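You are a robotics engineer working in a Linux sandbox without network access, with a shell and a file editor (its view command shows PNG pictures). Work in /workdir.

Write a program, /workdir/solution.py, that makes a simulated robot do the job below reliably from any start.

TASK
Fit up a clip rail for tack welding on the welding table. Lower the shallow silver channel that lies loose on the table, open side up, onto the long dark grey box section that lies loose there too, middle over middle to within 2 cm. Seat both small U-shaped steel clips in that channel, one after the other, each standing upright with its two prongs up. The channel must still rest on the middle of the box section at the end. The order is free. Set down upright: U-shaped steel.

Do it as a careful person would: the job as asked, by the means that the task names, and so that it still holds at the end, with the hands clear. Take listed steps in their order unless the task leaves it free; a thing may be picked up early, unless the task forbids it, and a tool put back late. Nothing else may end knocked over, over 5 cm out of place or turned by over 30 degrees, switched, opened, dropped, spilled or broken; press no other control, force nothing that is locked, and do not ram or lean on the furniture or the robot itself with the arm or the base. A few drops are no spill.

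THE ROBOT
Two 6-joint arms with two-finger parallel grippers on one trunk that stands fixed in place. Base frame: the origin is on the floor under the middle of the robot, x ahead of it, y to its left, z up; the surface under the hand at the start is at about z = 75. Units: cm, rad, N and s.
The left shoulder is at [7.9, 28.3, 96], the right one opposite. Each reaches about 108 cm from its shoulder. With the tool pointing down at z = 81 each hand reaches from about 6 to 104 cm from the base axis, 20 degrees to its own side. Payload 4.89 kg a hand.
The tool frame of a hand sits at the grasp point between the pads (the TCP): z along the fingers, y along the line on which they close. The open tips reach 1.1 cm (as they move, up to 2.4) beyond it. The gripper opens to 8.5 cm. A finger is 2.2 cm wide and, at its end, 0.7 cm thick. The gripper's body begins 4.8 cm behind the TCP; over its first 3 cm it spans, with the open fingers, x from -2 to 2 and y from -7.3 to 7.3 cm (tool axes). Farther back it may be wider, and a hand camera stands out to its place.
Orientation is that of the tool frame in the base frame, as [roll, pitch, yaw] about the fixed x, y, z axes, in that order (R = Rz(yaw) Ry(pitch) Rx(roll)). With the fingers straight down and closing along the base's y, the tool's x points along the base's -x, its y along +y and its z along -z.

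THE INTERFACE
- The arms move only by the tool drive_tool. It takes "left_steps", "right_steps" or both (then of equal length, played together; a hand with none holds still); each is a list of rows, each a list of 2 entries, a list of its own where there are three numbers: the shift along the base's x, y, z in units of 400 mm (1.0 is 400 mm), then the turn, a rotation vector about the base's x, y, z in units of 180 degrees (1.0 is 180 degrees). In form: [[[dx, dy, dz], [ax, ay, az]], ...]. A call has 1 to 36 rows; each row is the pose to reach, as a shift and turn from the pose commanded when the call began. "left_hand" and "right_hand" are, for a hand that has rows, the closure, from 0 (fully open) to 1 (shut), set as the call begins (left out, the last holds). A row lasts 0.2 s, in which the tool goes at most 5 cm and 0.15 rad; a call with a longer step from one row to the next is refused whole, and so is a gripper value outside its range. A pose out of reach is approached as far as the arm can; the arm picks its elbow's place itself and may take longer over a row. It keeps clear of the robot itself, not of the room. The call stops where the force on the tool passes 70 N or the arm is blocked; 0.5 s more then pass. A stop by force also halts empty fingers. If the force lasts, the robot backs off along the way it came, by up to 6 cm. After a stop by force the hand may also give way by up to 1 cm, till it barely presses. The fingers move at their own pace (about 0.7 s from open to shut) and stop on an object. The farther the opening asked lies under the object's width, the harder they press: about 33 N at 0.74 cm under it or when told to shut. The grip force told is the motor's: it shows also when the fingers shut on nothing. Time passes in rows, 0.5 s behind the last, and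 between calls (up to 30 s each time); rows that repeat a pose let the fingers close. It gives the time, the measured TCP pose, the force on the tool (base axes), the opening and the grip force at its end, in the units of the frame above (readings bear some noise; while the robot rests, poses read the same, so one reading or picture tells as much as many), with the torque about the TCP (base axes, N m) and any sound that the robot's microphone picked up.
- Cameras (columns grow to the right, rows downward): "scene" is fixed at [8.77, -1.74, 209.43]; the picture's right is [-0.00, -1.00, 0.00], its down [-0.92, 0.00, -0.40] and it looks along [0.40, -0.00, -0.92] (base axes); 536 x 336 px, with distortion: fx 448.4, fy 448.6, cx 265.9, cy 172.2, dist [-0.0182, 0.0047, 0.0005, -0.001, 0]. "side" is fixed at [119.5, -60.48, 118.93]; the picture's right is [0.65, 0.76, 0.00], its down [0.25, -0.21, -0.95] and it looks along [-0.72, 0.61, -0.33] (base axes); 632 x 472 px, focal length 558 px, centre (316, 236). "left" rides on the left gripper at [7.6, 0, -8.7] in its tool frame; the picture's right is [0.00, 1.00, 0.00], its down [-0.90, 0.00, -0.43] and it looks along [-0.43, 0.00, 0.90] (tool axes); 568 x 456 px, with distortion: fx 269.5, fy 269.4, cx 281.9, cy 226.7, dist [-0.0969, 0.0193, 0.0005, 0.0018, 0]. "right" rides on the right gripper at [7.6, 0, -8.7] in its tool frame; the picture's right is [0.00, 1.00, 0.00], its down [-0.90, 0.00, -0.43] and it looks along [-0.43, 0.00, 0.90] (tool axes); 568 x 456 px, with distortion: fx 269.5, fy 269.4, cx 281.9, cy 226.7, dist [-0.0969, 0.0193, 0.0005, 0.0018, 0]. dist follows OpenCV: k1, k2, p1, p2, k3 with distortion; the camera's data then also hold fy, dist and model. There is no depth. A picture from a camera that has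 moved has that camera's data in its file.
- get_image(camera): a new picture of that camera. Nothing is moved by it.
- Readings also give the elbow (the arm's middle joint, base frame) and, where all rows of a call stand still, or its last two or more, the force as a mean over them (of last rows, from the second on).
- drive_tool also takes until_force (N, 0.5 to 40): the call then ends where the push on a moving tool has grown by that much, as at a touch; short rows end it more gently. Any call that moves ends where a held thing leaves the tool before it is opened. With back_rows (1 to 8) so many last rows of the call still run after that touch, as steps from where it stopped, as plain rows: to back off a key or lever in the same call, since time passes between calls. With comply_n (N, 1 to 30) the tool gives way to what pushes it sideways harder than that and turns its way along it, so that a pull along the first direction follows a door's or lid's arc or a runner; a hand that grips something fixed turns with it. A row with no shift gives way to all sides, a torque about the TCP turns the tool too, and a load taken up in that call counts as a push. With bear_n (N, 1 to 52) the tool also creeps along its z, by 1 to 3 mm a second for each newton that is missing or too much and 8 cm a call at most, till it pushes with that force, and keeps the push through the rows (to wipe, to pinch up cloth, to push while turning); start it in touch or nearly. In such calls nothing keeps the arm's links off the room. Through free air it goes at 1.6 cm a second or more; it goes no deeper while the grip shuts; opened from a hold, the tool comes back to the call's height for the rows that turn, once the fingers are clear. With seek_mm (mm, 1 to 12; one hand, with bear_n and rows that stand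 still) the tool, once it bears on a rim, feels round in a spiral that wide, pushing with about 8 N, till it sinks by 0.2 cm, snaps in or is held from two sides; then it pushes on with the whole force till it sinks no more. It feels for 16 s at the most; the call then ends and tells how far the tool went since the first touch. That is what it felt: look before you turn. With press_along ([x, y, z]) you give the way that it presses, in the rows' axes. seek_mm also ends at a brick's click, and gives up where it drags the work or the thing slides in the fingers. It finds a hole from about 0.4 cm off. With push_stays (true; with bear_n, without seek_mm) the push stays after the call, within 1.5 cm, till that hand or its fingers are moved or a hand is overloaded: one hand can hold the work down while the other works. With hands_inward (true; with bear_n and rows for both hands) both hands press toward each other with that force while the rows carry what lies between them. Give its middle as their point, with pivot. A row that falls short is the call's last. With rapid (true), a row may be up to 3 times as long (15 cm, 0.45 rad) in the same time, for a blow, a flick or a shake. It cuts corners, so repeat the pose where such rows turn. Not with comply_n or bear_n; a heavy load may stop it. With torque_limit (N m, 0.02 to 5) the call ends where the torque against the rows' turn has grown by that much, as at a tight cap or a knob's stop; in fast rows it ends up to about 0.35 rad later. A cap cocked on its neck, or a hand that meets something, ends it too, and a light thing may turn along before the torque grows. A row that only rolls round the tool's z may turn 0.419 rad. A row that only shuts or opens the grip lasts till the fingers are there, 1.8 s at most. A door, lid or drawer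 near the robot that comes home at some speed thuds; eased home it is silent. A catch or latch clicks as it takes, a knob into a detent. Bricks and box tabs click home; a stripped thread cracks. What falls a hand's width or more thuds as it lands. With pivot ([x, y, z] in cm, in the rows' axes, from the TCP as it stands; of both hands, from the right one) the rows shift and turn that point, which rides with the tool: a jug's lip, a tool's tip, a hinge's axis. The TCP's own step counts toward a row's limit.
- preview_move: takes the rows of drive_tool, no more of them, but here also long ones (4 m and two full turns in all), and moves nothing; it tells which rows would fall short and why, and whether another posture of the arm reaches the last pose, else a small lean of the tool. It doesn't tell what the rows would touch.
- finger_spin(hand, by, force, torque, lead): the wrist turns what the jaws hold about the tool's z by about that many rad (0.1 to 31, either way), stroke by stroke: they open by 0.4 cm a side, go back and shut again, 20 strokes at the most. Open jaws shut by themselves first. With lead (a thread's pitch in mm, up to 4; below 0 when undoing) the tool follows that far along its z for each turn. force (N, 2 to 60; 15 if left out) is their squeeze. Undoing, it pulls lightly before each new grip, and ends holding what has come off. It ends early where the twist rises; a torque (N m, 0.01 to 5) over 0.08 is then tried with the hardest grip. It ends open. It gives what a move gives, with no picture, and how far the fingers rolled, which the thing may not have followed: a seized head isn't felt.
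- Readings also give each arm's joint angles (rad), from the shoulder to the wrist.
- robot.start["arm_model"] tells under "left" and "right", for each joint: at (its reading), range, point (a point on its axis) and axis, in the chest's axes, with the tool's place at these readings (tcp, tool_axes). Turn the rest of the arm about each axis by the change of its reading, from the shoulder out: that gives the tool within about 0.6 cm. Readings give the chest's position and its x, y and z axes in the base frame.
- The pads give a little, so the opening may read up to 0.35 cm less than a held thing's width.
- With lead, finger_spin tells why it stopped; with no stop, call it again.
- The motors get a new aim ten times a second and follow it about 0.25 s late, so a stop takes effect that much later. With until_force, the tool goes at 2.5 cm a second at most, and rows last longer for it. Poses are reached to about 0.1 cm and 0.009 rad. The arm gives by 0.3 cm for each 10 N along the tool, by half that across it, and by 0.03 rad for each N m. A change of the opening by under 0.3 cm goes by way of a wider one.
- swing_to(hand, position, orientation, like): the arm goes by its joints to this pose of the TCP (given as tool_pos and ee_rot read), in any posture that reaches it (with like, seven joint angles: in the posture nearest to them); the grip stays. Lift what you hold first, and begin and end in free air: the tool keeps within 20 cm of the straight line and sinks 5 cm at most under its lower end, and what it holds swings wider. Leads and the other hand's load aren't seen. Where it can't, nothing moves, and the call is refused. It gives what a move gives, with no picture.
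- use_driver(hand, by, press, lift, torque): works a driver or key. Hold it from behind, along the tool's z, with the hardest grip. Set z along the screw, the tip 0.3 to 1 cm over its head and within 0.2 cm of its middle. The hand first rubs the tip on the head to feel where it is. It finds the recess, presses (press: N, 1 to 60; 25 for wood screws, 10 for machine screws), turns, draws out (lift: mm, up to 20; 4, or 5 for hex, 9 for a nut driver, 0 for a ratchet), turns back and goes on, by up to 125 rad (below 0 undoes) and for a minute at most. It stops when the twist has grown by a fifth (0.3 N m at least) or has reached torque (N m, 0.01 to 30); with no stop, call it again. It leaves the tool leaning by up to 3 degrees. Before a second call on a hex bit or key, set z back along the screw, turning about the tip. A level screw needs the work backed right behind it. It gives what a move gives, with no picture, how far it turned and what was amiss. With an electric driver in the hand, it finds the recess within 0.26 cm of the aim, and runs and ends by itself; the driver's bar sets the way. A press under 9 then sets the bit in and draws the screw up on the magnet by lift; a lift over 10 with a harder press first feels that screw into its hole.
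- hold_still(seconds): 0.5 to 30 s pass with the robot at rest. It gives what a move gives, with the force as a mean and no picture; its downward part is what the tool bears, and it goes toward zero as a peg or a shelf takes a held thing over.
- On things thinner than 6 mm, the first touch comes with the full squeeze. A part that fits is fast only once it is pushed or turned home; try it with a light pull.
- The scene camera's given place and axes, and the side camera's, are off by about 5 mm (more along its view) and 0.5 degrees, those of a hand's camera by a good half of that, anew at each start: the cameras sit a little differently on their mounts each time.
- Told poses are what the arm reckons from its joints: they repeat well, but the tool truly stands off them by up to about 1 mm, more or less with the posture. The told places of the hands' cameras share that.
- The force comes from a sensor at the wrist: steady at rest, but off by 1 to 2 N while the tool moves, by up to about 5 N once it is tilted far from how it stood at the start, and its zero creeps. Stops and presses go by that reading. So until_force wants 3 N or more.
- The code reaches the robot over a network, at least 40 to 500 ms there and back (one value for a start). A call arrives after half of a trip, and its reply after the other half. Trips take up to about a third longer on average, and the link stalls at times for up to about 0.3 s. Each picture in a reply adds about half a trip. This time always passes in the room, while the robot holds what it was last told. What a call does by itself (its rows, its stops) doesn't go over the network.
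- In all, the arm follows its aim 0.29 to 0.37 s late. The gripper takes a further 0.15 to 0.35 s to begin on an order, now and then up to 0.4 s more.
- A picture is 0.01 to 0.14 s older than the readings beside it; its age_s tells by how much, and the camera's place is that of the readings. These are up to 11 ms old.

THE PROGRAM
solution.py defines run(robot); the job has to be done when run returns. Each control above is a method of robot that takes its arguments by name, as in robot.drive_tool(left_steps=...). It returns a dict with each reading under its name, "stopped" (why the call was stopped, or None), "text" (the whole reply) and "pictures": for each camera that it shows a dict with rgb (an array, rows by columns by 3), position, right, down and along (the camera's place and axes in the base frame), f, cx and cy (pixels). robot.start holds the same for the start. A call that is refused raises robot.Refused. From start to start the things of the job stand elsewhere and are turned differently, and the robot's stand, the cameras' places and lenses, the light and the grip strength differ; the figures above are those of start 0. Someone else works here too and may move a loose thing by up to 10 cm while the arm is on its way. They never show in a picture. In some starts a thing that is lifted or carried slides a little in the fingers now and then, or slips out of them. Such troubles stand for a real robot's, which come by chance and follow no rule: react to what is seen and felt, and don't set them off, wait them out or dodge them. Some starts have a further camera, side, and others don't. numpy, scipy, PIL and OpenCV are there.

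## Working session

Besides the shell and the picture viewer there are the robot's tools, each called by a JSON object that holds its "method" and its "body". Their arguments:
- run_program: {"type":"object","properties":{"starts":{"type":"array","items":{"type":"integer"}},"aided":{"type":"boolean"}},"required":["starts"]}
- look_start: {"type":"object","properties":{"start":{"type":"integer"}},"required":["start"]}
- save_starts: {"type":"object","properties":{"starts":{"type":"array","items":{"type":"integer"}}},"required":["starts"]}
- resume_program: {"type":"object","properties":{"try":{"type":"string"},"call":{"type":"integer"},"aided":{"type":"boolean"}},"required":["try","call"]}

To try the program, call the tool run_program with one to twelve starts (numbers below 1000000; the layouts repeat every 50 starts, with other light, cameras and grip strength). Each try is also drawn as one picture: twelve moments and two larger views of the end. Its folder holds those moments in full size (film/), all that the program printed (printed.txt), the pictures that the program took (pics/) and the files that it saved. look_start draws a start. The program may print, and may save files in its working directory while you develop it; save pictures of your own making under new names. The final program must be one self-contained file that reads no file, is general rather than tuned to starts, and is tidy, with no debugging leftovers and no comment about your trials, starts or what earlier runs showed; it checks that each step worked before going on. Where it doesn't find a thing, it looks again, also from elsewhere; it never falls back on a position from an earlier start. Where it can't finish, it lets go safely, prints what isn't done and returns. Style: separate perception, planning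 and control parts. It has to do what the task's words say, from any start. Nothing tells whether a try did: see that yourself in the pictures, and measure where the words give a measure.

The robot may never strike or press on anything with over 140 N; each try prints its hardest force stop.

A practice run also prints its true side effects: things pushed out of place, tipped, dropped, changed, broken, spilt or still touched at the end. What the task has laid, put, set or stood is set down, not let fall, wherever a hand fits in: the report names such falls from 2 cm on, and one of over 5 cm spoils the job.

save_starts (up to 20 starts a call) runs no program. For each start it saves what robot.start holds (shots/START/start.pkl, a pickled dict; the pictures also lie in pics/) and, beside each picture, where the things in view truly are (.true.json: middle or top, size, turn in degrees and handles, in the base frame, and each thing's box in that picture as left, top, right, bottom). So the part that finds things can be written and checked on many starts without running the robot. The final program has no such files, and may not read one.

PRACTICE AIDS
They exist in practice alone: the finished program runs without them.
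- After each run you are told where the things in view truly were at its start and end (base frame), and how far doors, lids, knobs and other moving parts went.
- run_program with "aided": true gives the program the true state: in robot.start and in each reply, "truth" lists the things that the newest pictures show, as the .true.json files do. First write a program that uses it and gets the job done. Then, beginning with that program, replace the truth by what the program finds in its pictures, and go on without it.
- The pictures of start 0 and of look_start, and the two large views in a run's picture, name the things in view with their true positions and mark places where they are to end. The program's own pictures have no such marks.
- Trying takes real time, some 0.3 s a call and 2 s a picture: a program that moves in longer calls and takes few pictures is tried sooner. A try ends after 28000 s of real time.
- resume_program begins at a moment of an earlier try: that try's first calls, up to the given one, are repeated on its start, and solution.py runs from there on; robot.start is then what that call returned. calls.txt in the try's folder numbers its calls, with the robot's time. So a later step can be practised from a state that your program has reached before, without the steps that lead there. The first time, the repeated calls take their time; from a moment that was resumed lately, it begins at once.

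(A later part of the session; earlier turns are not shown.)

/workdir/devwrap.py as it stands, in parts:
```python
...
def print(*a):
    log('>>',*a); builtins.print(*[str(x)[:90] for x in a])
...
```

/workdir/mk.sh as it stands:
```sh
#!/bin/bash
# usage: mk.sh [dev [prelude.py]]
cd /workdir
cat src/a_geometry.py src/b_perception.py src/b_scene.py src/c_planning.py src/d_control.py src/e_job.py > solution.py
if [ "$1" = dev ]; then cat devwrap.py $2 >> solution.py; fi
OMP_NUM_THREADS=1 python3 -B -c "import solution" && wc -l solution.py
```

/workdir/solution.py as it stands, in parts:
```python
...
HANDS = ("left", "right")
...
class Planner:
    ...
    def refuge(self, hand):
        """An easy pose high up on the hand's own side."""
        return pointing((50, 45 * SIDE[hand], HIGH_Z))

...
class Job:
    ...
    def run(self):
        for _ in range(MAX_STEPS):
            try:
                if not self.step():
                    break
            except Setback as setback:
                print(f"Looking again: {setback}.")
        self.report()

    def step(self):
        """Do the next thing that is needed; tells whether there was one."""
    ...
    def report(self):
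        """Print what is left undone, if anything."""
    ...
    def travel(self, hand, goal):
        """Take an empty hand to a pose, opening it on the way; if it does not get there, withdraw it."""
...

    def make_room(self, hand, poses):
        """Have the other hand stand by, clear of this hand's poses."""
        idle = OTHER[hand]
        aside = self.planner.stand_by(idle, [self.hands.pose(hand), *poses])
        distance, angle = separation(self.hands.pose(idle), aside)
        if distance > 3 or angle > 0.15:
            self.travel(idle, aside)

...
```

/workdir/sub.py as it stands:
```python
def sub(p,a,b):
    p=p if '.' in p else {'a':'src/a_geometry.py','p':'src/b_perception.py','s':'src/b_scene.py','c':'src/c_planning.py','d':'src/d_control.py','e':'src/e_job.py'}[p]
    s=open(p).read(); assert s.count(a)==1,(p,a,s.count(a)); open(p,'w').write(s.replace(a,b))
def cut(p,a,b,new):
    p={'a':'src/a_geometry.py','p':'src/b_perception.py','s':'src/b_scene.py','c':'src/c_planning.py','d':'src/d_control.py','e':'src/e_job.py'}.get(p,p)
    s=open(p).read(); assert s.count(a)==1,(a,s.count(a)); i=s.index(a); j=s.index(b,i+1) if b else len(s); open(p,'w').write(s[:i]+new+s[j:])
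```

{"method": "run_program", "body": {"starts": [101,102,105,107,129,132,134,113,120,126]}}

```text
start 101: the program ran to its end; ended at 162 s after 78 calls; force stops 0; side effects: none; picture: runs/030_start101/film.png
truly, at the start (base frame, cm): 240 mm steel channel middle [83.7, -1.9, 75.8], turned -90.0 degrees; 300 mm box section offcut middle [63.5, 15.0, 77.0], turned 85.0 degrees; u-shaped spacer middle [72.1, 9.6, 77.1], turned 61.0 degrees; u-shaped spacer middle [46.4, -14.6, 77.1], turned 60.0 degrees; locking pliers middle [92.0, 30.7, 75.8], turned 167.0 degrees; locking pliers lever middle [94.0, 30.9, 75.8], turned to 0.0 degrees (shut 0.0, open 30.0); tube handle middle [78.3, -43.6, 76.4], turned -148.0 degrees; tube tote handle middle [82.6, 68.1, 80.9], turned to 0.0 degrees (shut 0.0, open 95.0)
truly, at the end (base frame, cm): 240 mm steel channel middle [63.4, 14.8, 79.8], turned -95.0 degrees; 300 mm box section offcut middle [63.5, 15.0, 77.0], turned 85.0 degrees; u-shaped spacer middle [63.7, 19.3, 81.4], turned -5.0 degrees; u-shaped spacer middle [62.9, 10.4, 81.4], turned -6.0 degrees; tube handle middle [78.3, -43.6, 76.4], turned -148.0 degrees; locking pliers middle [92.0, 30.7, 75.8], turned 167.0 degrees; locking pliers lever middle [94.0, 30.9, 75.8], turned to 0.0 degrees (shut 0.0, open 30.0)
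truly, parts that move: locking pliers lever turns from 0 (shut) to 30 (open) degrees: 0 at the start, 0 to 0 on the way, 0 at the end; tube tote handle turns from 0 (shut) to 95 (open) degrees: 0 at the start, 0 to 0 on the way, 0 at the end; locking pliers lever turns from 0 (shut) to 30 (open) degrees: 0 at the start, 0 to 0 on the way, 0 at the end; locking pliers lever turns from 0 (shut) to 30 (open) degrees: 0 at the start, 0 to 0 on the way, 0 at the end; locking pliers lever turns from 0 (shut) to 30 (open) degrees: 0 at the start, 0 to 0 on the way, 0 at the end
The clip rail is fitted up.

start 102: the program ran to its end; ended at 257 s after 143 calls; force stops 0; side effects: none; picture: runs/030_start102/film.png
truly, at the start (base frame, cm): 240 mm steel channel middle [103.0, 10.9, 75.8], turned -90.0 degrees; 300 mm box section offcut middle [74.6, 19.7, 77.0], turned -89.0 degrees; u-shaped spacer middle [67.0, 20.0, 77.1], turned -139.0 degrees; u-shaped spacer middle [79.0, -9.8, 77.1], turned -70.0 degrees; locking pliers middle [97.0, 30.7, 75.8], turned 167.0 degrees; locking pliers lever middle [99.0, 30.9, 75.8], turned to 0.0 degrees (shut 0.0, open 30.0); tube tote handle middle [87.6, 68.1, 80.9], turned to 0.0 degrees (shut 0.0, open 95.0)
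truly, at the end (base frame, cm): 240 mm steel channel middle [74.5, 19.9, 79.8], turned -89.0 degrees; 300 mm box section offcut middle [74.6, 19.7, 77.0], turned -89.0 degrees; u-shaped spacer middle [74.5, 24.4, 81.4], turned -179.0 degrees; u-shaped spacer middle [74.4, 15.4, 81.4], turned 0.0 degrees; locking pliers middle [97.0, 30.7, 75.8], turned 167.0 degrees; locking pliers lever middle [99.0, 30.9, 75.8], turned to 0.0 degrees (shut 0.0, open 30.0)
truly, parts that move: locking pliers lever turns from 0 (shut) to 30 (open) degrees: 0 at the start, 0 to 0 on the way, 0 at the end; tube tote handle turns from 0 (shut) to 95 (open) degrees: 0 at the start, 0 to 0 on the way, 0 at the end; locking pliers lever turns from 0 (shut) to 30 (open) degrees: 0 at the start, 0 to 0 on the way, 0 at the end; locking pliers lever turns from 0 (shut) to 30 (open) degrees: 0 at the start, 0 to 0 on the way, 0 at the end; locking pliers lever turns from 0 (shut) to 30 (open) degrees: 0 at the start, 0 to 0 on the way, 0 at the end; locking pliers lever turns from 0 (shut) to 30 (open) degrees: 0 at the start, 0 to 0 on the way, 0 at the end
Looking again: the channel is not where it was.
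Looking again: the channel slipped out of the fingers.
The clip rail is fitted up.

start 105: the program ran to its end; ended at 278 s after 135 calls; force stops 0; side effects: none; picture: runs/030_start105/film.png
truly, at the start (base frame, cm): 240 mm steel channel middle [98.8, -24.2, 75.8], turned -90.0 degrees; 300 mm box section offcut middle [59.5, 5.7, 77.0], turned -116.0 degrees; u-shaped spacer middle [71.5, 13.4, 77.1], turned 100.0 degrees; u-shaped spacer middle [56.1, -13.4, 77.1], turned 14.0 degrees; locking pliers middle [92.0, 25.7, 75.8], turned 167.0 degrees; locking pliers lever middle [94.0, 25.9, 75.8], turned to 0.0 degrees (shut 0.0, open 30.0); tube handle middle [78.3, -48.6, 76.4], turned -148.0 degrees; tube tote handle middle [82.6, 63.1, 80.9], turned to 0.0 degrees (shut 0.0, open 95.0)
truly, at the end (base frame, cm): 240 mm steel channel middle [59.4, 5.9, 79.8], turned -116.0 degrees; 300 mm box section offcut middle [59.5, 5.7, 77.0], turned -116.0 degrees; u-shaped spacer middle [61.2, 10.0, 81.4], turned 155.0 degrees; u-shaped spacer middle [57.4, 1.9, 81.4], turned -26.0 degrees; tube handle middle [78.3, -48.6, 76.4], turned -148.0 degrees
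truly, parts that move: locking pliers lever turns from 0 (shut) to 30 (open) degrees: 0 at the start, 0 to 0 on the way, 0 at the end; tube tote handle turns from 0 (shut) to 95 (open) degrees: 0 at the start, 0 to 0 on the way, 0 at the end; locking pliers lever turns from 0 (shut) to 30 (open) degrees: 0 at the start, 0 to 0 on the way, 0 at the end; locking pliers lever turns from 0 (shut) to 30 (open) degrees: 0 at the start, 0 to 0 on the way, 0 at the end
Looking again: the channel slipped out of the fingers.
Looking again: the clip slipped out of the fingers.
The clip rail is fitted up.

start 107: the program ran to its end; ended at 162 s after 80 calls; force stops 0; side effects: none; picture: runs/030_start107/film.png
truly, at the start (base frame, cm): 240 mm steel channel middle [85.3, 9.6, 75.8], turned -90.0 degrees; 300 mm box section offcut middle [49.2, 2.8, 77.0], turned -73.0 degrees; u-shaped spacer middle [72.3, 11.0, 77.1], turned -125.0 degrees; u-shaped spacer middle [58.7, 1.9, 77.1], turned 8.0 degrees; tube handle middle [78.3, -43.6, 76.4], turned -148.0 degrees
truly, at the end (base frame, cm): 240 mm steel channel middle [49.2, 2.6, 79.8], turned -73.0 degrees; 300 mm box section offcut middle [49.2, 2.8, 77.0], turned -73.0 degrees; u-shaped spacer middle [47.9, 6.8, 81.4], turned -163.0 degrees; u-shaped spacer middle [50.5, -1.7, 81.4], turned 17.0 degrees; tube handle middle [78.3, -43.6, 76.4], turned -148.0 degrees
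truly, parts that move: locking pliers lever turns from 0 (shut) to 30 (open) degrees: 0 at the start, 0 to 0 on the way, 0 at the end; locking pliers lever turns from 0 (shut) to 30 (open) degrees: 0 at the start, 0 to 0 on the way, 0 at the end; locking pliers lever turns from 0 (shut) to 30 (open) degrees: 0 at the start, 0 to 0 on the way, 0 at the end; locking pliers lever turns from 0 (shut) to 30 (open) degrees: 0 at the start, 0 to 0 on the way, 0 at the end; tube tote handle turns from 0 (shut) to 95 (open) degrees: 0 at the start, 0 to 0 on the way, 0 at the end
The clip rail is fitted up.

start 129: the program ran to its end; ended at 155 s after 79 calls; force stops 0; side effects: none; picture: runs/030_start129/film.png
truly, at the start (base frame, cm): 240 mm steel channel middle [72.7, 9.6, 75.8], turned -90.0 degrees; 300 mm box section offcut middle [83.6, 0.4, 77.0], turned 73.0 degrees; u-shaped spacer middle [46.8, -13.0, 77.1], turned -138.0 degrees; u-shaped spacer middle [50.6, 1.7, 77.1], turned 128.0 degrees; locking pliers middle [92.0, 25.7, 75.8], turned 167.0 degrees; locking pliers lever middle [94.0, 25.9, 75.8], turned to 0.0 degrees (shut 0.0, open 30.0)
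truly, at the end (base frame, cm): 240 mm steel channel middle [83.6, 0.2, 79.8], turned -107.0 degrees; 300 mm box section offcut middle [83.6, 0.4, 77.0], turned 73.0 degrees; u-shaped spacer middle [82.1, -4.1, 81.4], turned 163.0 degrees; u-shaped spacer middle [84.8, 4.4, 81.4], turned 163.0 degrees; locking pliers middle [92.0, 25.7, 75.8], turned 167.0 degrees; locking pliers lever middle [94.0, 25.9, 75.8], turned to 0.0 degrees (shut 0.0, open 30.0); locking pliers middle [115.1, 12.6, 75.8], turned -153.0 degrees; locking pliers lever middle [116.5, 14.1, 75.8], turned to 0.0 degrees (shut 0.0, open 30.0)
truly, parts that move: locking pliers lever turns from 0 (shut) to 30 (open) degrees: 0 at the start, 0 to 0 on the way, 0 at the end; locking pliers lever turns from 0 (shut) to 30 (open) degrees: 0 at the start, 0 to 0 on the way, 0 at the end; locking pliers lever turns from 0 (shut) to 30 (open) degrees: 0 at the start, 0 to 0 on the way, 0 at the end; locking pliers lever turns from 0 (shut) to 30 (open) degrees: 0 at the start, 0 to 0 on the way, 0 at the end
The clip rail is fitted up.

start 132: the program ran to its end; ended at 202 s after 93 calls; force stops 0; side effects: none; picture: runs/030_start132/film.png
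truly, at the start (base frame, cm): 240 mm steel channel middle [98.1, -2.1, 75.8], turned -90.0 degrees; 300 mm box section offcut middle [65.8, -10.7, 77.0], turned 120.0 degrees; u-shaped spacer middle [65.9, 19.1, 77.1], turned 43.0 degrees; u-shaped spacer middle [55.1, -37.3, 77.1], turned 76.0 degrees; tube handle middle [78.3, -43.6, 76.4], turned -148.0 degrees
truly, at the end (base frame, cm): 240 mm steel channel middle [65.9, -10.9, 79.8], turned -60.0 degrees; 300 mm box section offcut middle [65.8, -10.7, 77.0], turned 120.0 degrees; u-shaped spacer middle [63.5, -7.1, 81.4], turned 31.0 degrees; u-shaped spacer middle [68.0, -14.9, 81.4], turned 30.0 degrees; locking pliers middle [92.0, 30.7, 75.8], turned 167.0 degrees; locking pliers lever middle [94.0, 30.9, 75.8], turned to 0.0 degrees (shut 0.0, open 30.0); tube handle middle [78.3, -43.6, 76.4], turned -148.0 degrees
truly, parts that move: locking pliers lever turns from 0 (shut) to 30 (open) degrees: 0 at the start, 0 to 0 on the way, 0 at the end; locking pliers lever turns from 0 (shut) to 30 (open) degrees: 0 at the start, 0 to 0 on the way, 0 at the end; locking pliers lever turns from 0 (shut) to 30 (open) degrees: 0 at the start, 0 to 0 on the way, 0 at the end; locking pliers lever turns from 0 (shut) to 30 (open) degrees: 0 at the start, 0 to 0 on the way, 0 at the end
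The clip rail is fitted up.

start 134: the program ran to its end; ended at 188 s after 93 calls; force stops 0; side effects: none; picture: runs/030_start134/film.png
truly, at the start (base frame, cm): 240 mm steel channel middle [104.5, -16.8, 75.8], turned -90.0 degrees; 300 mm box section offcut middle [82.1, -10.9, 77.0], turned -139.0 degrees; u-shaped spacer middle [52.5, 19.5, 77.1], turned 137.0 degrees; u-shaped spacer middle [51.6, -5.2, 77.1], turned 57.0 degrees; locking pliers middle [97.0, 35.7, 75.8], turned 167.0 degrees; locking pliers lever middle [99.0, 35.9, 75.8], turned to 0.0 degrees (shut 0.0, open 30.0)
truly, at the end (base frame, cm): 240 mm steel channel middle [82.1, -10.8, 79.8], turned -140.0 degrees; 300 mm box section offcut middle [82.1, -10.9, 77.0], turned -139.0 degrees; u-shaped spacer middle [78.6, -13.6, 81.4], turned 130.0 degrees; u-shaped spacer middle [85.4, -7.7, 81.4], turned -50.0 degrees; tube handle middle [83.3, -38.6, 76.4], turned -148.0 degrees; locking pliers middle [97.0, 35.7, 75.8], turned 167.0 degrees; locking pliers lever middle [99.0, 35.9, 75.8], turned to 0.0 degrees (shut 0.0, open 30.0)
truly, parts that move: locking pliers lever turns from 0 (shut) to 30 (open) degrees: 0 at the start, 0 to 0 on the way, 0 at the end; locking pliers lever turns from 0 (shut) to 30 (open) degrees: 0 at the start, 0 to 0 on the way, 0 at the end; locking pliers lever turns from 0 (shut) to 30 (open) degrees: 0 at the start, 0 to 0 on the way, 0 at the end
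The clip rail is fitted up.

start 113: the program ran to its end; ended at 164 s after 78 calls; force stops 0; side effects: none; picture: runs/030_start113/film.png
truly, at the start (base frame, cm): 240 mm steel channel middle [86.7, -9.9, 75.8], turned -90.0 degrees; 300 mm box section offcut middle [64.0, -10.5, 77.0], turned 51.0 degrees; u-shaped spacer middle [67.9, 20.6, 77.1], turned -145.0 degrees; u-shaped spacer middle [57.7, -26.1, 77.1], turned -82.0 degrees
truly, at the end (base frame, cm): 240 mm steel channel middle [63.9, -10.6, 79.8], turned -128.0 degrees; 300 mm box section offcut middle [64.0, -10.5, 77.0], turned 51.0 degrees; u-shaped spacer middle [66.7, -7.1, 81.4], turned 142.0 degrees; u-shaped spacer middle [61.1, -14.0, 81.4], turned -39.0 degrees
truly, parts that move: locking pliers lever turns from 0 (shut) to 30 (open) degrees: 0 at the start, 0 to 0 on the way, 0 at the end
The clip rail is fitted up.

start 120: the program ran to its end; ended at 206 s after 95 calls; force stops 0; side effects: none; picture: runs/030_start120/film.png
truly, at the start (base frame, cm): 240 mm steel channel middle [97.7, 3.7, 75.8], turned -90.0 degrees; 300 mm box section offcut middle [58.3, -17.0, 77.0], turned -179.0 degrees; u-shaped spacer middle [53.6, 40.9, 77.1], turned 83.0 degrees; u-shaped spacer middle [75.5, -7.6, 77.1], turned -109.0 degrees; tube handle middle [78.3, -38.6, 76.4], turned -148.0 degrees
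truly, at the end (base frame, cm): 240 mm steel channel middle [58.3, -17.0, 79.8], turned -179.0 degrees; 300 mm box section offcut middle [58.3, -17.0, 77.0], turned -179.0 degrees; u-shaped spacer middle [53.9, -17.4, 81.4], turned -89.0 degrees; u-shaped spacer middle [62.7, -17.0, 81.4], turned -88.0 degrees; tube handle middle [78.3, -38.6, 76.4], turned -148.0 degrees
truly, parts that move: locking pliers lever turns from 0 (shut) to 30 (open) degrees: 0 at the start, 0 to 0 on the way, 0 at the end; locking pliers lever turns from 0 (shut) to 30 (open) degrees: 0 at the start, 0 to 0 on the way, 0 at the end; locking pliers lever turns from 0 (shut) to 30 (open) degrees: 0 at the start, 0 to 0 on the way, 0 at the end; locking pliers lever turns from 0 (shut) to 30 (open) degrees: 0 at the start, 0 to 0 on the way, 0 at the end; tube tote handle turns from 0 (shut) to 95 (open) degrees: 0 at the start, 0 to 0 on the way, 0 at the end
The clip rail is fitted up.

start 126: the program ran to its end; ended at 154 s after 80 calls; force stops 0; side effects: none; picture: runs/030_start126/film.png
truly, at the start (base frame, cm): 240 mm steel channel middle [68.3, -5.2, 75.8], turned -90.0 degrees; 300 mm box section offcut middle [54.5, 0.9, 77.0], turned -93.0 degrees; u-shaped spacer middle [68.5, 17.4, 77.1], turned 160.0 degrees; u-shaped spacer middle [62.8, -8.0, 77.1], turned -25.0 degrees; tube handle middle [73.3, -38.6, 76.4], turned -148.0 degrees; locking pliers middle [87.0, 35.7, 75.8], turned 167.0 degrees; locking pliers lever middle [89.0, 35.9, 75.8], turned to 0.0 degrees (shut 0.0, open 30.0); tube tote handle middle [77.6, 73.1, 80.9], turned to 0.0 degrees (shut 0.0, open 95.0); locking pliers middle [94.5, 61.8, 75.8], turned 180.0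 degrees
truly, at the end (base frame, cm): 240 mm steel channel middle [54.6, 0.6, 79.8], turned -93.0 degrees; 300 mm box section offcut middle [54.5, 0.9, 77.0], turned -93.0 degrees; u-shaped spacer middle [54.8, 5.1, 81.4], turned 178.0 degrees; u-shaped spacer middle [54.4, -4.0, 81.4], turned -2.0 degrees; tube handle middle [73.3, -38.6, 76.4], turned -148.0 degrees
truly, parts that move: locking pliers lever turns from 0 (shut) to 30 (open) degrees: 0 at the start, 0 to 0 on the way, 0 at the end; tube tote handle turns from 0 (shut) to 95 (open) degrees: 0 at the start, 0 to 0 on the way, 0 at the end; locking pliers lever turns from 0 (shut) to 30 (open) degrees: 0 at the start, 0 to 0 on the way, 0 at the end; locking pliers lever turns from 0 (shut) to 30 (open) degrees: 0 at the start, 0 to 0 on the way, 0 at the end
The clip rail is fitted up.
```

View /workdir/runs/030_start105/film.png

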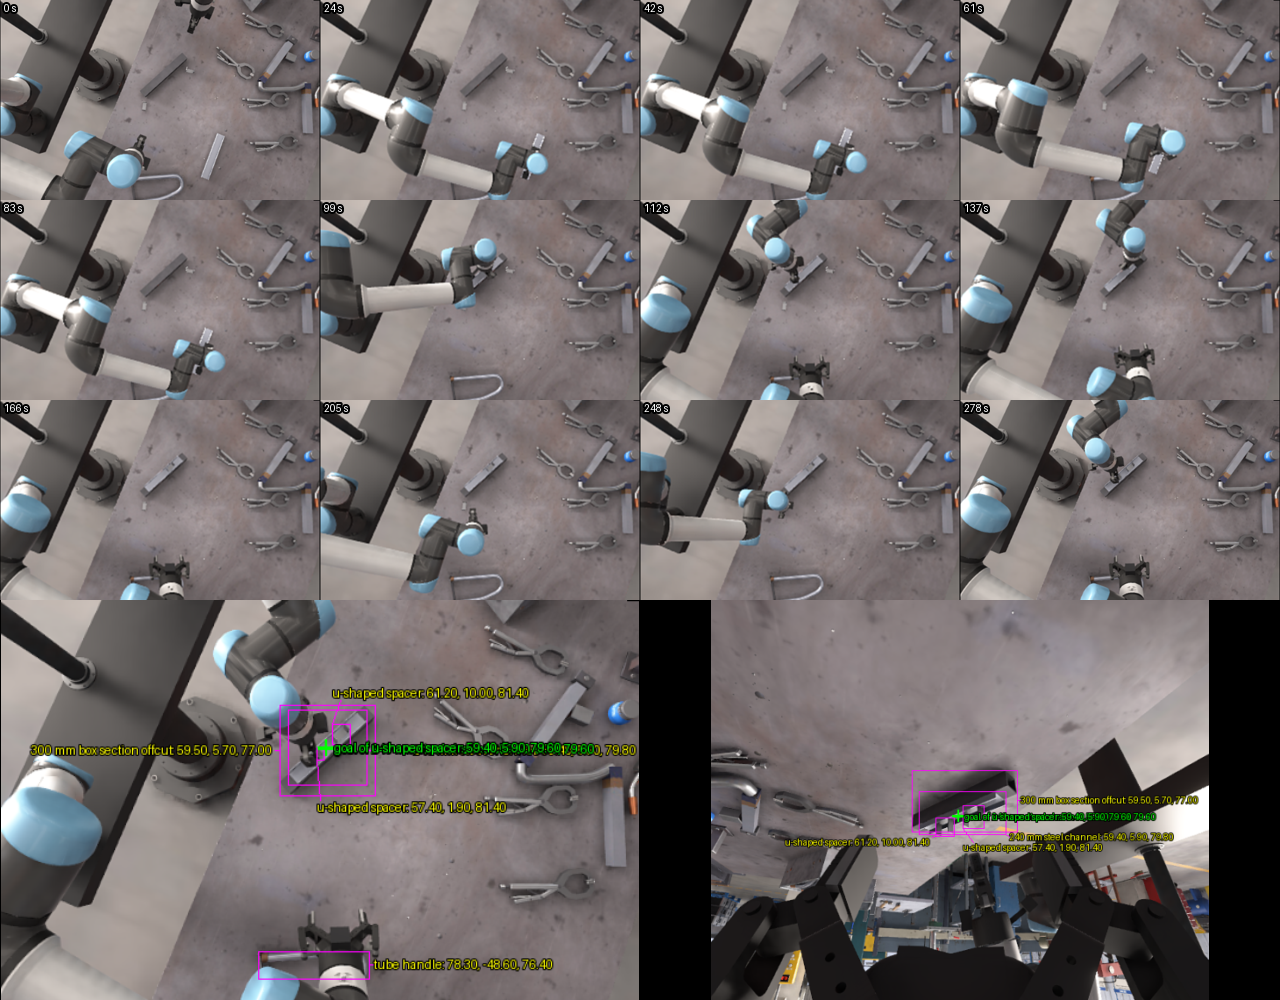

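```bash
cd /workdir && python3 - <<'E'
from sub import *
sub('e','''        self.report()

''','''        self.stand_back()
        self.report()

''')
sub('e','''    def make_room(self, hand, poses):
''','''    def stand_back(self):
        """Take both hands well clear of the work."""
        for hand in HANDS:
            try:
                self.travel(hand, self.planner.refuge(hand))
            except Setback as setback:
                print(f"The {hand} hand stays where it is: {setback}.")

    def make_room(self, hand, poses):
''')
E
./mk.sh; cp solution.py v/solution_031.py
```

```text
1565 solution.py
```

{"method": "run_program", "body": {"starts": [36,37,38,39,40,41,42]}}

```text
start 36: the program ran to its end; ended at 168 s after 80 calls; force stops 0; side effects: none; picture: runs/031_start36/film.png
truly, at the start (base frame, cm): 240 mm steel channel middle [88.1, -18.9, 75.8], turned -90.0 degrees; 300 mm box section offcut middle [69.8, -15.8, 77.0], turned 114.0 degrees; u-shaped spacer middle [65.8, 16.2, 77.1], turned -47.0 degrees; u-shaped spacer middle [57.8, -23.6, 77.1], turned -154.0 degrees; tube handle middle [78.3, -48.6, 76.4], turned -148.0 degrees
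truly, at the end (base frame, cm): 240 mm steel channel middle [69.8, -15.9, 79.8], turned -66.0 degrees; 300 mm box section offcut middle [69.8, -15.8, 77.0], turned 114.0 degrees; u-shaped spacer middle [68.0, -11.8, 81.4], turned 24.0 degrees; u-shaped spacer middle [71.6, -20.0, 81.4], turned -156.0 degrees; tube handle middle [78.3, -48.6, 76.4], turned -148.0 degrees; tube tote handle middle [82.6, 63.1, 80.9], turned to 0.0 degrees (shut 0.0, open 95.0)
truly, parts that move: locking pliers lever turns from 0 (shut) to 30 (open) degrees: 0 at the start, 0 to 0 on the way, 0 at the end; locking pliers lever turns from 0 (shut) to 30 (open) degrees: 0 at the start, 0 to 0 on the way, 0 at the end; locking pliers lever turns from 0 (shut) to 30 (open) degrees: 0 at the start, 0 to 0 on the way, 0 at the end; locking pliers lever turns from 0 (shut) to 30 (open) degrees: 0 at the start, 0 to 0 on the way, 0 at the end; tube tote handle turns from 0 (shut) to 95 (open) degrees: 0 at the start, 0 to 0 on the way, 0 at the end
The clip rail is fitted up.

start 37: the program ran to its end; ended at 176 s after 80 calls; force stops 0; side effects: none; picture: runs/031_start37/film.png
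truly, at the start (base frame, cm): 240 mm steel channel middle [75.0, -9.9, 75.8], turned -90.0 degrees; 300 mm box section offcut middle [52.7, -8.5, 77.0], turned 62.0 degrees; u-shaped spacer middle [45.5, 20.8, 77.1], turned 135.0 degrees; u-shaped spacer middle [48.0, -35.9, 77.1], turned -16.0 degrees; tube handle middle [73.3, -43.6, 76.4], turned -148.0 degrees
truly, at the end (base frame, cm): 240 mm steel channel middle [52.7, -8.6, 79.8], turned -119.0 degrees; 300 mm box section offcut middle [52.7, -8.5, 77.0], turned 62.0 degrees; u-shaped spacer middle [54.7, -4.7, 81.4], turned 151.0 degrees; u-shaped spacer middle [50.5, -12.4, 81.4], turned -29.0 degrees; tube handle middle [73.3, -43.6, 76.4], turned -148.0 degrees; tube tote handle middle [77.6, 68.1, 80.9], turned to 0.0 degrees (shut 0.0, open 95.0)
truly, parts that move: locking pliers lever turns from 0 (shut) to 30 (open) degrees: 0 at the start, 0 to 0 on the way, 0 at the end; locking pliers lever turns from 0 (shut) to 30 (open) degrees: 0 at the start, 0 to 0 on the way, 0 at the end; locking pliers lever turns from 0 (shut) to 30 (open) degrees: 0 at the start, 0 to 0 on the way, 0 at the end; tube tote handle turns from 0 (shut) to 95 (open) degrees: 0 at the start, 0 to 0 on the way, 0 at the end
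The clip rail is fitted up.

start 38: the program ran to its end; ended at 291 s after 138 calls; force stops 0; side effects: none; picture: runs/031_start38/film.png
truly, at the start (base frame, cm): 240 mm steel channel middle [92.5, 7.6, 75.8], turned -90.0 degrees; 300 mm box section offcut middle [55.2, 3.8, 77.0], turned -179.0 degrees; u-shaped spacer middle [56.9, 19.9, 77.1], turned 53.0 degrees; u-shaped spacer middle [51.2, -22.4, 77.1], turned 98.0 degrees; tube handle middle [78.3, -43.6, 76.4], turned -148.0 degrees
truly, at the end (base frame, cm): 240 mm steel channel middle [55.0, 3.9, 79.8], turned 1.0 degrees; 300 mm box section offcut middle [55.2, 3.8, 77.0], turned -179.0 degrees; u-shaped spacer middle [59.2, 4.0, 81.4], turned 91.0 degrees; u-shaped spacer middle [50.5, 3.7, 81.4], turned 91.0 degrees; tube handle middle [78.3, -43.6, 76.4], turned -148.0 degrees
truly, parts that move: locking pliers lever turns from 0 (shut) to 30 (open) degrees: 0 at the start, 0 to 0 on the way, 0 at the end; locking pliers lever turns from 0 (shut) to 30 (open) degrees: 0 at the start, 0 to 0 on the way, 0 at the end; locking pliers lever turns from 0 (shut) to 30 (open) degrees: 0 at the start, 0 to 0 on the way, 0 at the end; locking pliers lever turns from 0 (shut) to 30 (open) degrees: 0 at the start, 0 to 0 on the way, 0 at the end; locking pliers lever turns from 0 (shut) to 30 (open) degrees: 0 at the start, 0 to 0 on the way, 0 at the end
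Looking again: the channel is not where it was.
Looking again: the channel slipped out of the fingers.
Looking again: the clip slipped out of the fingers.
The clip rail is fitted up.

start 39: the program ran to its end; ended at 386 s after 165 calls; force stops 0; side effects: none; picture: runs/031_start39/film.png
truly, at the start (base frame, cm): 240 mm steel channel middle [89.2, -9.2, 75.8], turned -90.0 degrees; 300 mm box section offcut middle [62.9, -8.1, 77.0], turned 171.0 degrees; u-shaped spacer middle [70.4, 19.6, 77.1], turned 128.0 degrees; u-shaped spacer middle [51.1, -0.1, 77.1], turned -120.0 degrees; tube handle middle [78.3, -48.6, 76.4], turned -148.0 degrees; locking pliers middle [92.0, 25.7, 75.8], turned 167.0 degrees; locking pliers lever middle [94.0, 25.9, 75.8], turned to 0.0 degrees (shut 0.0, open 30.0)
truly, at the end (base frame, cm): 240 mm steel channel middle [63.0, -8.3, 79.8], turned 172.0 degrees; 300 mm box section offcut middle [62.9, -8.1, 77.0], turned 171.0 degrees; u-shaped spacer middle [67.3, -9.0, 81.4], turned 82.0 degrees; u-shaped spacer middle [58.5, -7.7, 81.4], turned -99.0 degrees; tube handle middle [78.3, -48.6, 76.4], turned -148.0 degrees
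truly, parts that move: locking pliers lever turns from 0 (shut) to 30 (open) degrees: 0 at the start, 0 to 0 on the way, 0 at the end; locking pliers lever turns from 0 (shut) to 30 (open) degrees: 0 at the start, 0 to 0 on the way, 0 at the end; locking pliers lever turns from 0 (shut) to 30 (open) degrees: 0 at the start, 0 to 0 on the way, 0 at the end; locking pliers lever turns from 0 (shut) to 30 (open) degrees: 0 at the start, 0 to 0 on the way, 0 at the end
Looking again: the channel is not where it was.
Looking again: the clip slipped out of the fingers.
The clip rail is fitted up.

start 40: the program ran to its end; ended at 391 s after 164 calls; force stops 0; side effects: none; picture: runs/031_start40/film.png
truly, at the start (base frame, cm): 240 mm steel channel middle [86.4, -12.7, 75.8], turned -90.0 degrees; 300 mm box section offcut middle [59.1, 0.9, 77.0], turned 167.0 degrees; u-shaped spacer middle [61.3, 19.9, 77.1], turned 39.0 degrees; u-shaped spacer middle [62.7, -29.0, 77.1], turned -179.0 degrees; tube handle middle [83.3, -43.6, 76.4], turned -148.0 degrees
truly, at the end (base frame, cm): 240 mm steel channel middle [58.9, 0.9, 79.8], turned -13.0 degrees; 300 mm box section offcut middle [59.1, 0.9, 77.0], turned 167.0 degrees; u-shaped spacer middle [54.3, 1.9, 81.4], turned 77.0 degrees; u-shaped spacer middle [63.2, 0.0, 81.4], turned -103.0 degrees; tube handle middle [83.3, -43.6, 76.4], turned -148.0 degrees
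truly, parts that move: locking pliers lever turns from 0 (shut) to 30 (open) degrees: 0 at the start, 0 to 0 on the way, 0 at the end
Looking again: the clip slipped out of the fingers.
Looking again: the clip slipped out of the fingers.
The clip rail is fitted up.

start 41: the program ran to its end; ended at 164 s after 78 calls; force stops 0; side effects: none; picture: runs/031_start41/film.png
truly, at the start (base frame, cm): 240 mm steel channel middle [79.3, -7.4, 75.8], turned -90.0 degrees; 300 mm box section offcut middle [58.5, 4.7, 77.0], turned -3.0 degrees; u-shaped spacer middle [60.4, 13.0, 77.1], turned 117.0 degrees; u-shaped spacer middle [56.9, -20.5, 77.1], turned 177.0 degrees; tube handle middle [78.3, -48.6, 76.4], turned -148.0 degrees; locking pliers middle [92.0, 25.7, 75.8], turned 167.0 degrees; locking pliers lever middle [94.0, 25.9, 75.8], turned to 0.0 degrees (shut 0.0, open 30.0)
truly, at the end (base frame, cm): 240 mm steel channel middle [58.3, 4.6, 79.8], turned -3.0 degrees; 300 mm box section offcut middle [58.5, 4.7, 77.0], turned -3.0 degrees; u-shaped spacer middle [62.8, 4.5, 81.4], turned 86.0 degrees; u-shaped spacer middle [53.8, 4.7, 81.4], turned -93.0 degrees; tube handle middle [78.3, -48.6, 76.4], turned -148.0 degrees; tube tote handle middle [82.6, 63.1, 80.9], turned to 0.0 degrees (shut 0.0, open 95.0)
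truly, parts that move: locking pliers lever turns from 0 (shut) to 30 (open) degrees: 0 at the start, 0 to 0 on the way, 0 at the end; locking pliers lever turns from 0 (shut) to 30 (open) degrees: 0 at the start, 0 to 0 on the way, 0 at the end; locking pliers lever turns from 0 (shut) to 30 (open) degrees: 0 at the start, 0 to 0 on the way, 0 at the end; tube tote handle turns from 0 (shut) to 95 (open) degrees: 0 at the start, 0 to 0 on the way, 0 at the end
The clip rail is fitted up.

start 42: the program ran to its end; ended at 314 s after 139 calls; force stops 0; side effects: none; picture: runs/031_start42/film.png
truly, at the start (base frame, cm): 240 mm steel channel middle [97.5, -8.0, 75.8], turned -90.0 degrees; 300 mm box section offcut middle [59.5, -1.4, 77.0], turned 63.0 degrees; u-shaped spacer middle [46.4, 5.4, 77.1], turned -101.0 degrees; u-shaped spacer middle [75.9, -17.0, 77.1], turned -115.0 degrees; locking pliers middle [91.9, 25.7, 75.8], turned 167.0 degrees; locking pliers lever middle [94.0, 26.0, 75.8], turned to 0.0 degrees (shut 0.0, open 30.0); tube handle middle [78.4, -48.5, 76.4], turned -148.0 degrees
truly, at the end (base frame, cm): 240 mm steel channel middle [59.3, -1.5, 79.8], turned -116.0 degrees; 300 mm box section offcut middle [59.5, -1.4, 77.0], turned 63.0 degrees; u-shaped spacer middle [57.5, -5.1, 81.4], turned -25.0 degrees; u-shaped spacer middle [61.2, 2.5, 81.4], turned 154.0 degrees; tube handle middle [78.4, -48.5, 76.4], turned -148.0 degrees; tube tote handle middle [82.6, 63.2, 80.9], turned to 0.0 degrees (shut 0.0, open 95.0)
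truly, parts that move: locking pliers lever turns from 0 (shut) to 30 (open) degrees: 0 at the start, 0 to 0 on the way, 0 at the end; locking pliers lever turns from 0 (shut) to 30 (open) degrees: 0 at the start, 0 to 0 on the way, 0 at the end; locking pliers lever turns from 0 (shut) to 30 (open) degrees: 0 at the start, 0 to 0 on the way, 0 at the end; locking pliers lever turns from 0 (shut) to 30 (open) degrees: 0 at the start, 0 to 0 on the way, 0 at the end; tube tote handle turns from 0 (shut) to 95 (open) degrees: 0 at the start, 0 to 0 on the way, 0 at the end
Looking again: the channel is not where it was.
Looking again: the clip slipped out of the fingers.
The clip rail is fitted up.
```

View /workdir/runs/031_start40/film.png

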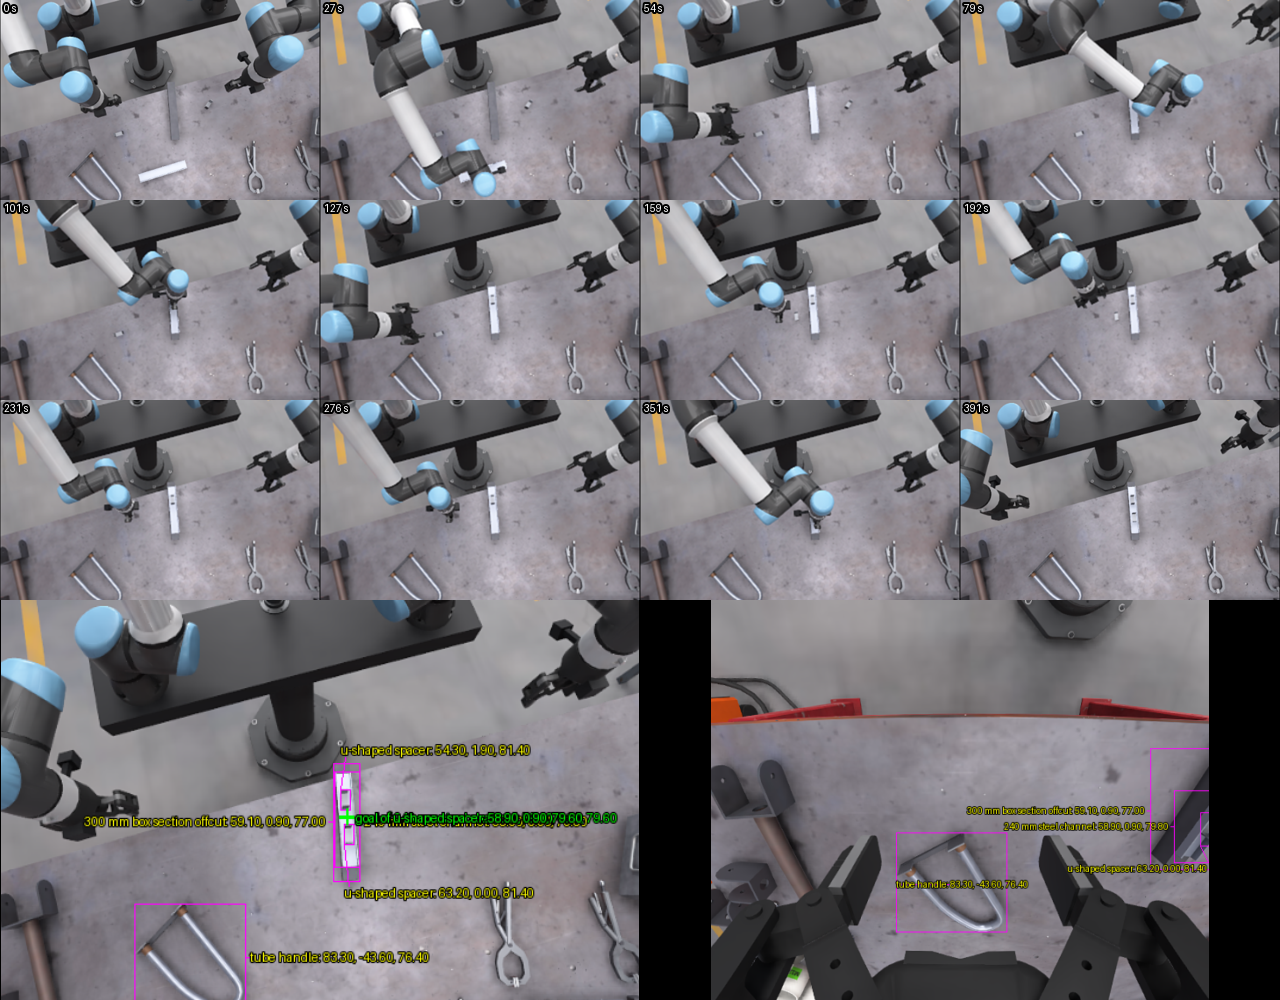

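{"method": "run_program", "body": {"starts": [43,44,45,46,47,48,49]}}

```text
start 43: the program ran to its end; ended at 184 s after 91 calls; force stops 0; side effects: none; picture: runs/032_start43/film.png
truly, at the start (base frame, cm): 240 mm steel channel middle [103.2, -20.5, 75.8], turned -90.0 degrees; 300 mm box section offcut middle [72.1, 1.9, 77.0], turned -15.0 degrees; u-shaped spacer middle [67.5, 25.0, 77.1], turned -175.0 degrees; u-shaped spacer middle [51.8, -20.0, 77.1], turned 41.0 degrees; tube handle middle [83.3, -38.6, 76.4], turned -148.0 degrees; locking pliers middle [97.0, 35.7, 75.8], turned 167.0 degrees; locking pliers lever middle [99.0, 35.9, 75.8], turned to 0.0 degrees (shut 0.0, open 30.0)
truly, at the end (base frame, cm): 240 mm steel channel middle [72.1, 1.9, 79.8], turned 165.0 degrees; 300 mm box section offcut middle [72.1, 1.9, 77.0], turned -15.0 degrees; u-shaped spacer middle [76.3, 0.9, 81.4], turned 75.0 degrees; u-shaped spacer middle [67.7, 3.0, 81.4], turned 75.0 degrees; tube handle middle [83.3, -38.6, 76.4], turned -148.0 degrees
truly, parts that move: locking pliers lever turns from 0 (shut) to 30 (open) degrees: 0 at the start, 0 to 0 on the way, 0 at the end; locking pliers lever turns from 0 (shut) to 30 (open) degrees: 0 at the start, 0 to 0 on the way, 0 at the end; locking pliers lever turns from 0 (shut) to 30 (open) degrees: 0 at the start, 0 to 0 on the way, 0 at the end
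The clip rail is fitted up.

start 44: the program ran to its end; ended at 166 s after 79 calls; force stops 0; side effects: none; picture: runs/032_start44/film.png
truly, at the start (base frame, cm): 240 mm steel channel middle [91.9, 3.3, 75.8], turned -90.0 degrees; 300 mm box section offcut middle [72.2, -0.8, 77.0], turned 139.0 degrees; u-shaped spacer middle [44.8, 19.1, 77.1], turned 51.0 degrees; u-shaped spacer middle [54.6, -31.8, 77.1], turned -13.0 degrees; tube handle middle [73.3, -48.6, 76.4], turned -148.0 degrees; locking pliers middle [87.0, 25.7, 75.8], turned 167.0 degrees; locking pliers lever middle [89.0, 25.9, 75.8], turned to 0.0 degrees (shut 0.0, open 30.0)
truly, at the end (base frame, cm): 240 mm steel channel middle [72.2, -0.6, 79.8], turned -41.0 degrees; 300 mm box section offcut middle [72.2, -0.8, 77.0], turned 139.0 degrees; u-shaped spacer middle [68.8, 2.4, 81.4], turned 49.0 degrees; u-shaped spacer middle [75.4, -3.6, 81.4], turned 49.0 degrees; tube handle middle [73.3, -48.6, 76.4], turned -148.0 degrees; tube tote handle middle [77.6, 63.1, 80.9], turned to 0.0 degrees (shut 0.0, open 95.0)
truly, parts that move: locking pliers lever turns from 0 (shut) to 30 (open) degrees: 0 at the start, 0 to 0 on the way, 0 at the end; tube tote handle turns from 0 (shut) to 95 (open) degrees: 0 at the start, 0 to 0 on the way, 0 at the end; locking pliers lever turns from 0 (shut) to 30 (open) degrees: 0 at the start, 0 to 0 on the way, 0 at the end; locking pliers lever turns from 0 (shut) to 30 (open) degrees: 0 at the start, 0 to 0 on the way, 0 at the end; locking pliers lever turns from 0 (shut) to 30 (open) degrees: 0 at the start, 0 to 0 on the way, 0 at the end; locking pliers lever turns from 0 (shut) to 30 (open) degrees: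 0 at the start, 0 to 0 on the way, 0 at the end
The clip rail is fitted up.

start 45: the program ran to its end; ended at 197 s after 94 calls; force stops 0; side effects: none; picture: runs/032_start45/film.png
truly, at the start (base frame, cm): 240 mm steel channel middle [95.8, 9.3, 75.8], turned -90.0 degrees; 300 mm box section offcut middle [64.6, 11.1, 77.0], turned 81.0 degrees; u-shaped spacer middle [49.5, -2.0, 77.1], turned 62.0 degrees; u-shaped spacer middle [75.9, -20.4, 77.1], turned 128.0 degrees; tube handle middle [78.3, -43.6, 76.4], turned -148.0 degrees
truly, at the end (base frame, cm): 240 mm steel channel middle [64.4, 11.0, 79.8], turned -99.0 degrees; 300 mm box section offcut middle [64.6, 11.1, 77.0], turned 81.0 degrees; u-shaped spacer middle [65.1, 15.3, 81.4], turned -10.0 degrees; u-shaped spacer middle [63.5, 6.5, 81.4], turned 171.0 degrees; tube handle middle [78.3, -43.6, 76.4], turned -148.0 degrees
truly, parts that move: locking pliers lever turns from 0 (shut) to 30 (open) degrees: 0 at the start, 0 to 0 on the way, 0 at the end; locking pliers lever turns from 0 (shut) to 30 (open) degrees: 0 at the start, 0 to 0 on the way, 0 at the end; locking pliers lever turns from 0 (shut) to 30 (open) degrees: 0 at the start, 0 to 0 on the way, 0 at the end; locking pliers lever turns from 0 (shut) to 30 (open) degrees: 0 at the start, 0 to 0 on the way, 0 at the end; locking pliers lever turns from 0 (shut) to 30 (open) degrees: 0 at the start, 0 to 0 on the way, 0 at the end
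Looking again: the clip is not where it was.
The clip rail is fitted up.

start 46: the program ran to its end; ended at 210 s after 94 calls; force stops 0; side effects: none; picture: runs/032_start46/film.png
truly, at the start (base frame, cm): 240 mm steel channel middle [95.1, -4.9, 75.8], turned -90.0 degrees; 300 mm box section offcut middle [58.4, -1.5, 77.0], turned -99.0 degrees; u-shaped spacer middle [58.3, 33.3, 77.1], turned -114.0 degrees; u-shaped spacer middle [73.2, 3.3, 77.1], turned 35.0 degrees; tube handle middle [78.3, -38.6, 76.4], turned -148.0 degrees; locking pliers middle [92.0, 35.7, 75.8], turned 167.0 degrees; locking pliers lever middle [94.0, 35.9, 75.8], turned to 0.0 degrees (shut 0.0, open 30.0); tube tote handle middle [82.6, 73.1, 80.9], turned to 0.0 degrees (shut 0.0, open 95.0)
truly, at the end (base frame, cm): 240 mm steel channel middle [58.4, -1.4, 79.8], turned -98.0 degrees; 300 mm box section offcut middle [58.4, -1.5, 77.0], turned -99.0 degrees; u-shaped spacer middle [59.0, 3.1, 81.4], turned 173.0 degrees; u-shaped spacer middle [57.9, -5.9, 81.4], turned -8.0 degrees; tube handle middle [78.3, -38.6, 76.4], turned -148.0 degrees; clevis arm middle [65.2, -75.5, 77.7], turned -86.0 degrees
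truly, parts that move: locking pliers lever turns from 0 (shut) to 30 (open) degrees: 0 at the start, 0 to 0 on the way, 0 at the end; tube tote handle turns from 0 (shut) to 95 (open) degrees: 0 at the start, 0 to 0 on the way, 0 at the end; locking pliers lever turns from 0 (shut) to 30 (open) degrees: 0 at the start, 0 to 0 on the way, 0 at the end; locking pliers lever turns from 0 (shut) to 30 (open) degrees: 0 at the start, 0 to 0 on the way, 0 at the end; locking pliers lever turns from 0 (shut) to 30 (open) degrees: 0 at the start, 0 to 0 on the way, 0 at the end
Looking again: the channel is not where it was.
The clip rail is fitted up.

start 47: the program ran to its end; ended at 186 s after 91 calls; force stops 0; side effects: none; picture: runs/032_start47/film.png
truly, at the start (base frame, cm): 240 mm steel channel middle [71.6, -6.1, 75.8], turned -90.0 degrees; 300 mm box section offcut middle [59.6, 11.2, 77.0], turned 175.0 degrees; u-shaped spacer middle [66.1, 33.0, 77.1], turned -13.0 degrees; u-shaped spacer middle [52.0, -14.9, 77.1], turned 63.0 degrees; tube handle middle [78.3, -38.6, 76.4], turned -148.0 degrees
truly, at the end (base frame, cm): 240 mm steel channel middle [59.8, 11.3, 79.8], turned -5.0 degrees; 300 mm box section offcut middle [59.6, 11.2, 77.0], turned 175.0 degrees; u-shaped spacer middle [64.3, 11.0, 81.4], turned -95.0 degrees; u-shaped spacer middle [55.3, 11.6, 81.4], turned 85.0 degrees; tube handle middle [78.3, -38.6, 76.4], turned -148.0 degrees; clevis arm middle [65.2, -75.5, 77.7], turned -86.0 degrees
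truly, parts that move: locking pliers lever turns from 0 (shut) to 30 (open) degrees: 0 at the start, 0 to 0 on the way, 0 at the end; tube tote handle turns from 0 (shut) to 95 (open) degrees: 0 at the start, 0 to 0 on the way, 0 at the end
Looking again: the channel is not where it was.
The clip rail is fitted up.

start 48: the program ran to its end; ended at 212 s after 113 calls; force stops 0; side effects: none; picture: runs/032_start48/film.png
truly, at the start (base frame, cm): 240 mm steel channel middle [98.0, 7.2, 75.8], turned -90.0 degrees; 300 mm box section offcut middle [84.7, -2.9, 77.0], turned 105.0 degrees; u-shaped spacer middle [57.2, 31.8, 77.1], turned -138.0 degrees; u-shaped spacer middle [74.4, -0.6, 77.1], turned -50.0 degrees; locking pliers middle [92.0, 35.7, 75.8], turned 167.0 degrees; tube handle middle [78.3, -38.6, 76.4], turned -148.0 degrees; locking pliers lever middle [94.0, 35.9, 75.8], turned to 0.0 degrees (shut 0.0, open 30.0)
truly, at the end (base frame, cm): 240 mm steel channel middle [88.6, -10.3, 79.8], turned -75.0 degrees; 300 mm box section offcut middle [88.4, -10.4, 77.0], turned 105.0 degrees; u-shaped spacer middle [87.3, -6.1, 81.4], turned -165.0 degrees; u-shaped spacer middle [89.7, -14.7, 81.4], turned 15.0 degrees; tube handle middle [78.3, -38.6, 76.4], turned -148.0 degrees; clevis arm middle [65.2, -75.5, 77.7], turned -86.0 degrees
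truly, parts that move: locking pliers lever turns from 0 (shut) to 30 (open) degrees: 0 at the start, 0 to 0 on the way, 0 at the end; locking pliers lever turns from 0 (shut) to 30 (open) degrees: 0 at the start, 0 to 0 on the way, 0 at the end; locking pliers lever turns from 0 (shut) to 30 (open) degrees: 0 at the start, 0 to 0 on the way, 0 at the end; locking pliers lever turns from 0 (shut) to 30 (open) degrees: 0 at the start, 0 to 0 on the way, 0 at the end
The clip rail is fitted up.

start 49: the program ran to its end; ended at 540 s after 207 calls; force stops 0; side effects: none; picture: runs/032_start49/film.png
truly, at the start (base frame, cm): 240 mm steel channel middle [93.9, -5.9, 75.8], turned -90.0 degrees; 300 mm box section offcut middle [71.2, 9.1, 77.0], turned 39.0 degrees; u-shaped spacer middle [66.9, 30.0, 77.1], turned -35.0 degrees; u-shaped spacer middle [46.8, -37.9, 77.1], turned 103.0 degrees; tube handle middle [78.3, -43.6, 76.4], turned -148.0 degrees
truly, at the end (base frame, cm): 240 mm steel channel middle [71.0, 9.0, 79.8], turned -141.0 degrees; 300 mm box section offcut middle [71.2, 9.1, 77.0], turned 39.0 degrees; u-shaped spacer middle [74.4, 11.9, 81.4], turned -51.0 degrees; u-shaped spacer middle [67.4, 6.2, 81.4], turned 129.0 degrees; tube handle middle [78.3, -43.6, 76.4], turned -148.0 degrees
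truly, parts that move: locking pliers lever turns from 0 (shut) to 30 (open) degrees: 0 at the start, 0 to 0 on the way, 0 at the end; locking pliers lever turns from 0 (shut) to 30 (open) degrees: 0 at the start, 0 to 0 on the way, 0 at the end; locking pliers lever turns from 0 (shut) to 30 (open) degrees: 0 at the start, 0 to 0 on the way, 0 at the end; tube tote handle turns from 0 (shut) to 95 (open) degrees: 0 at the start, 0 to 0 on the way, 0 at the end; locking pliers lever turns from 0 (shut) to 30 (open) degrees: 0 at the start, 0 to 0 on the way, 0 at the end
Looking again: the channel is not where it was.
Looking again: the channel slipped out of the fingers.
Looking again: the clip slipped out of the fingers.
Looking again: the clip slipped out of the fingers.
The clip rail is fitted up.
```

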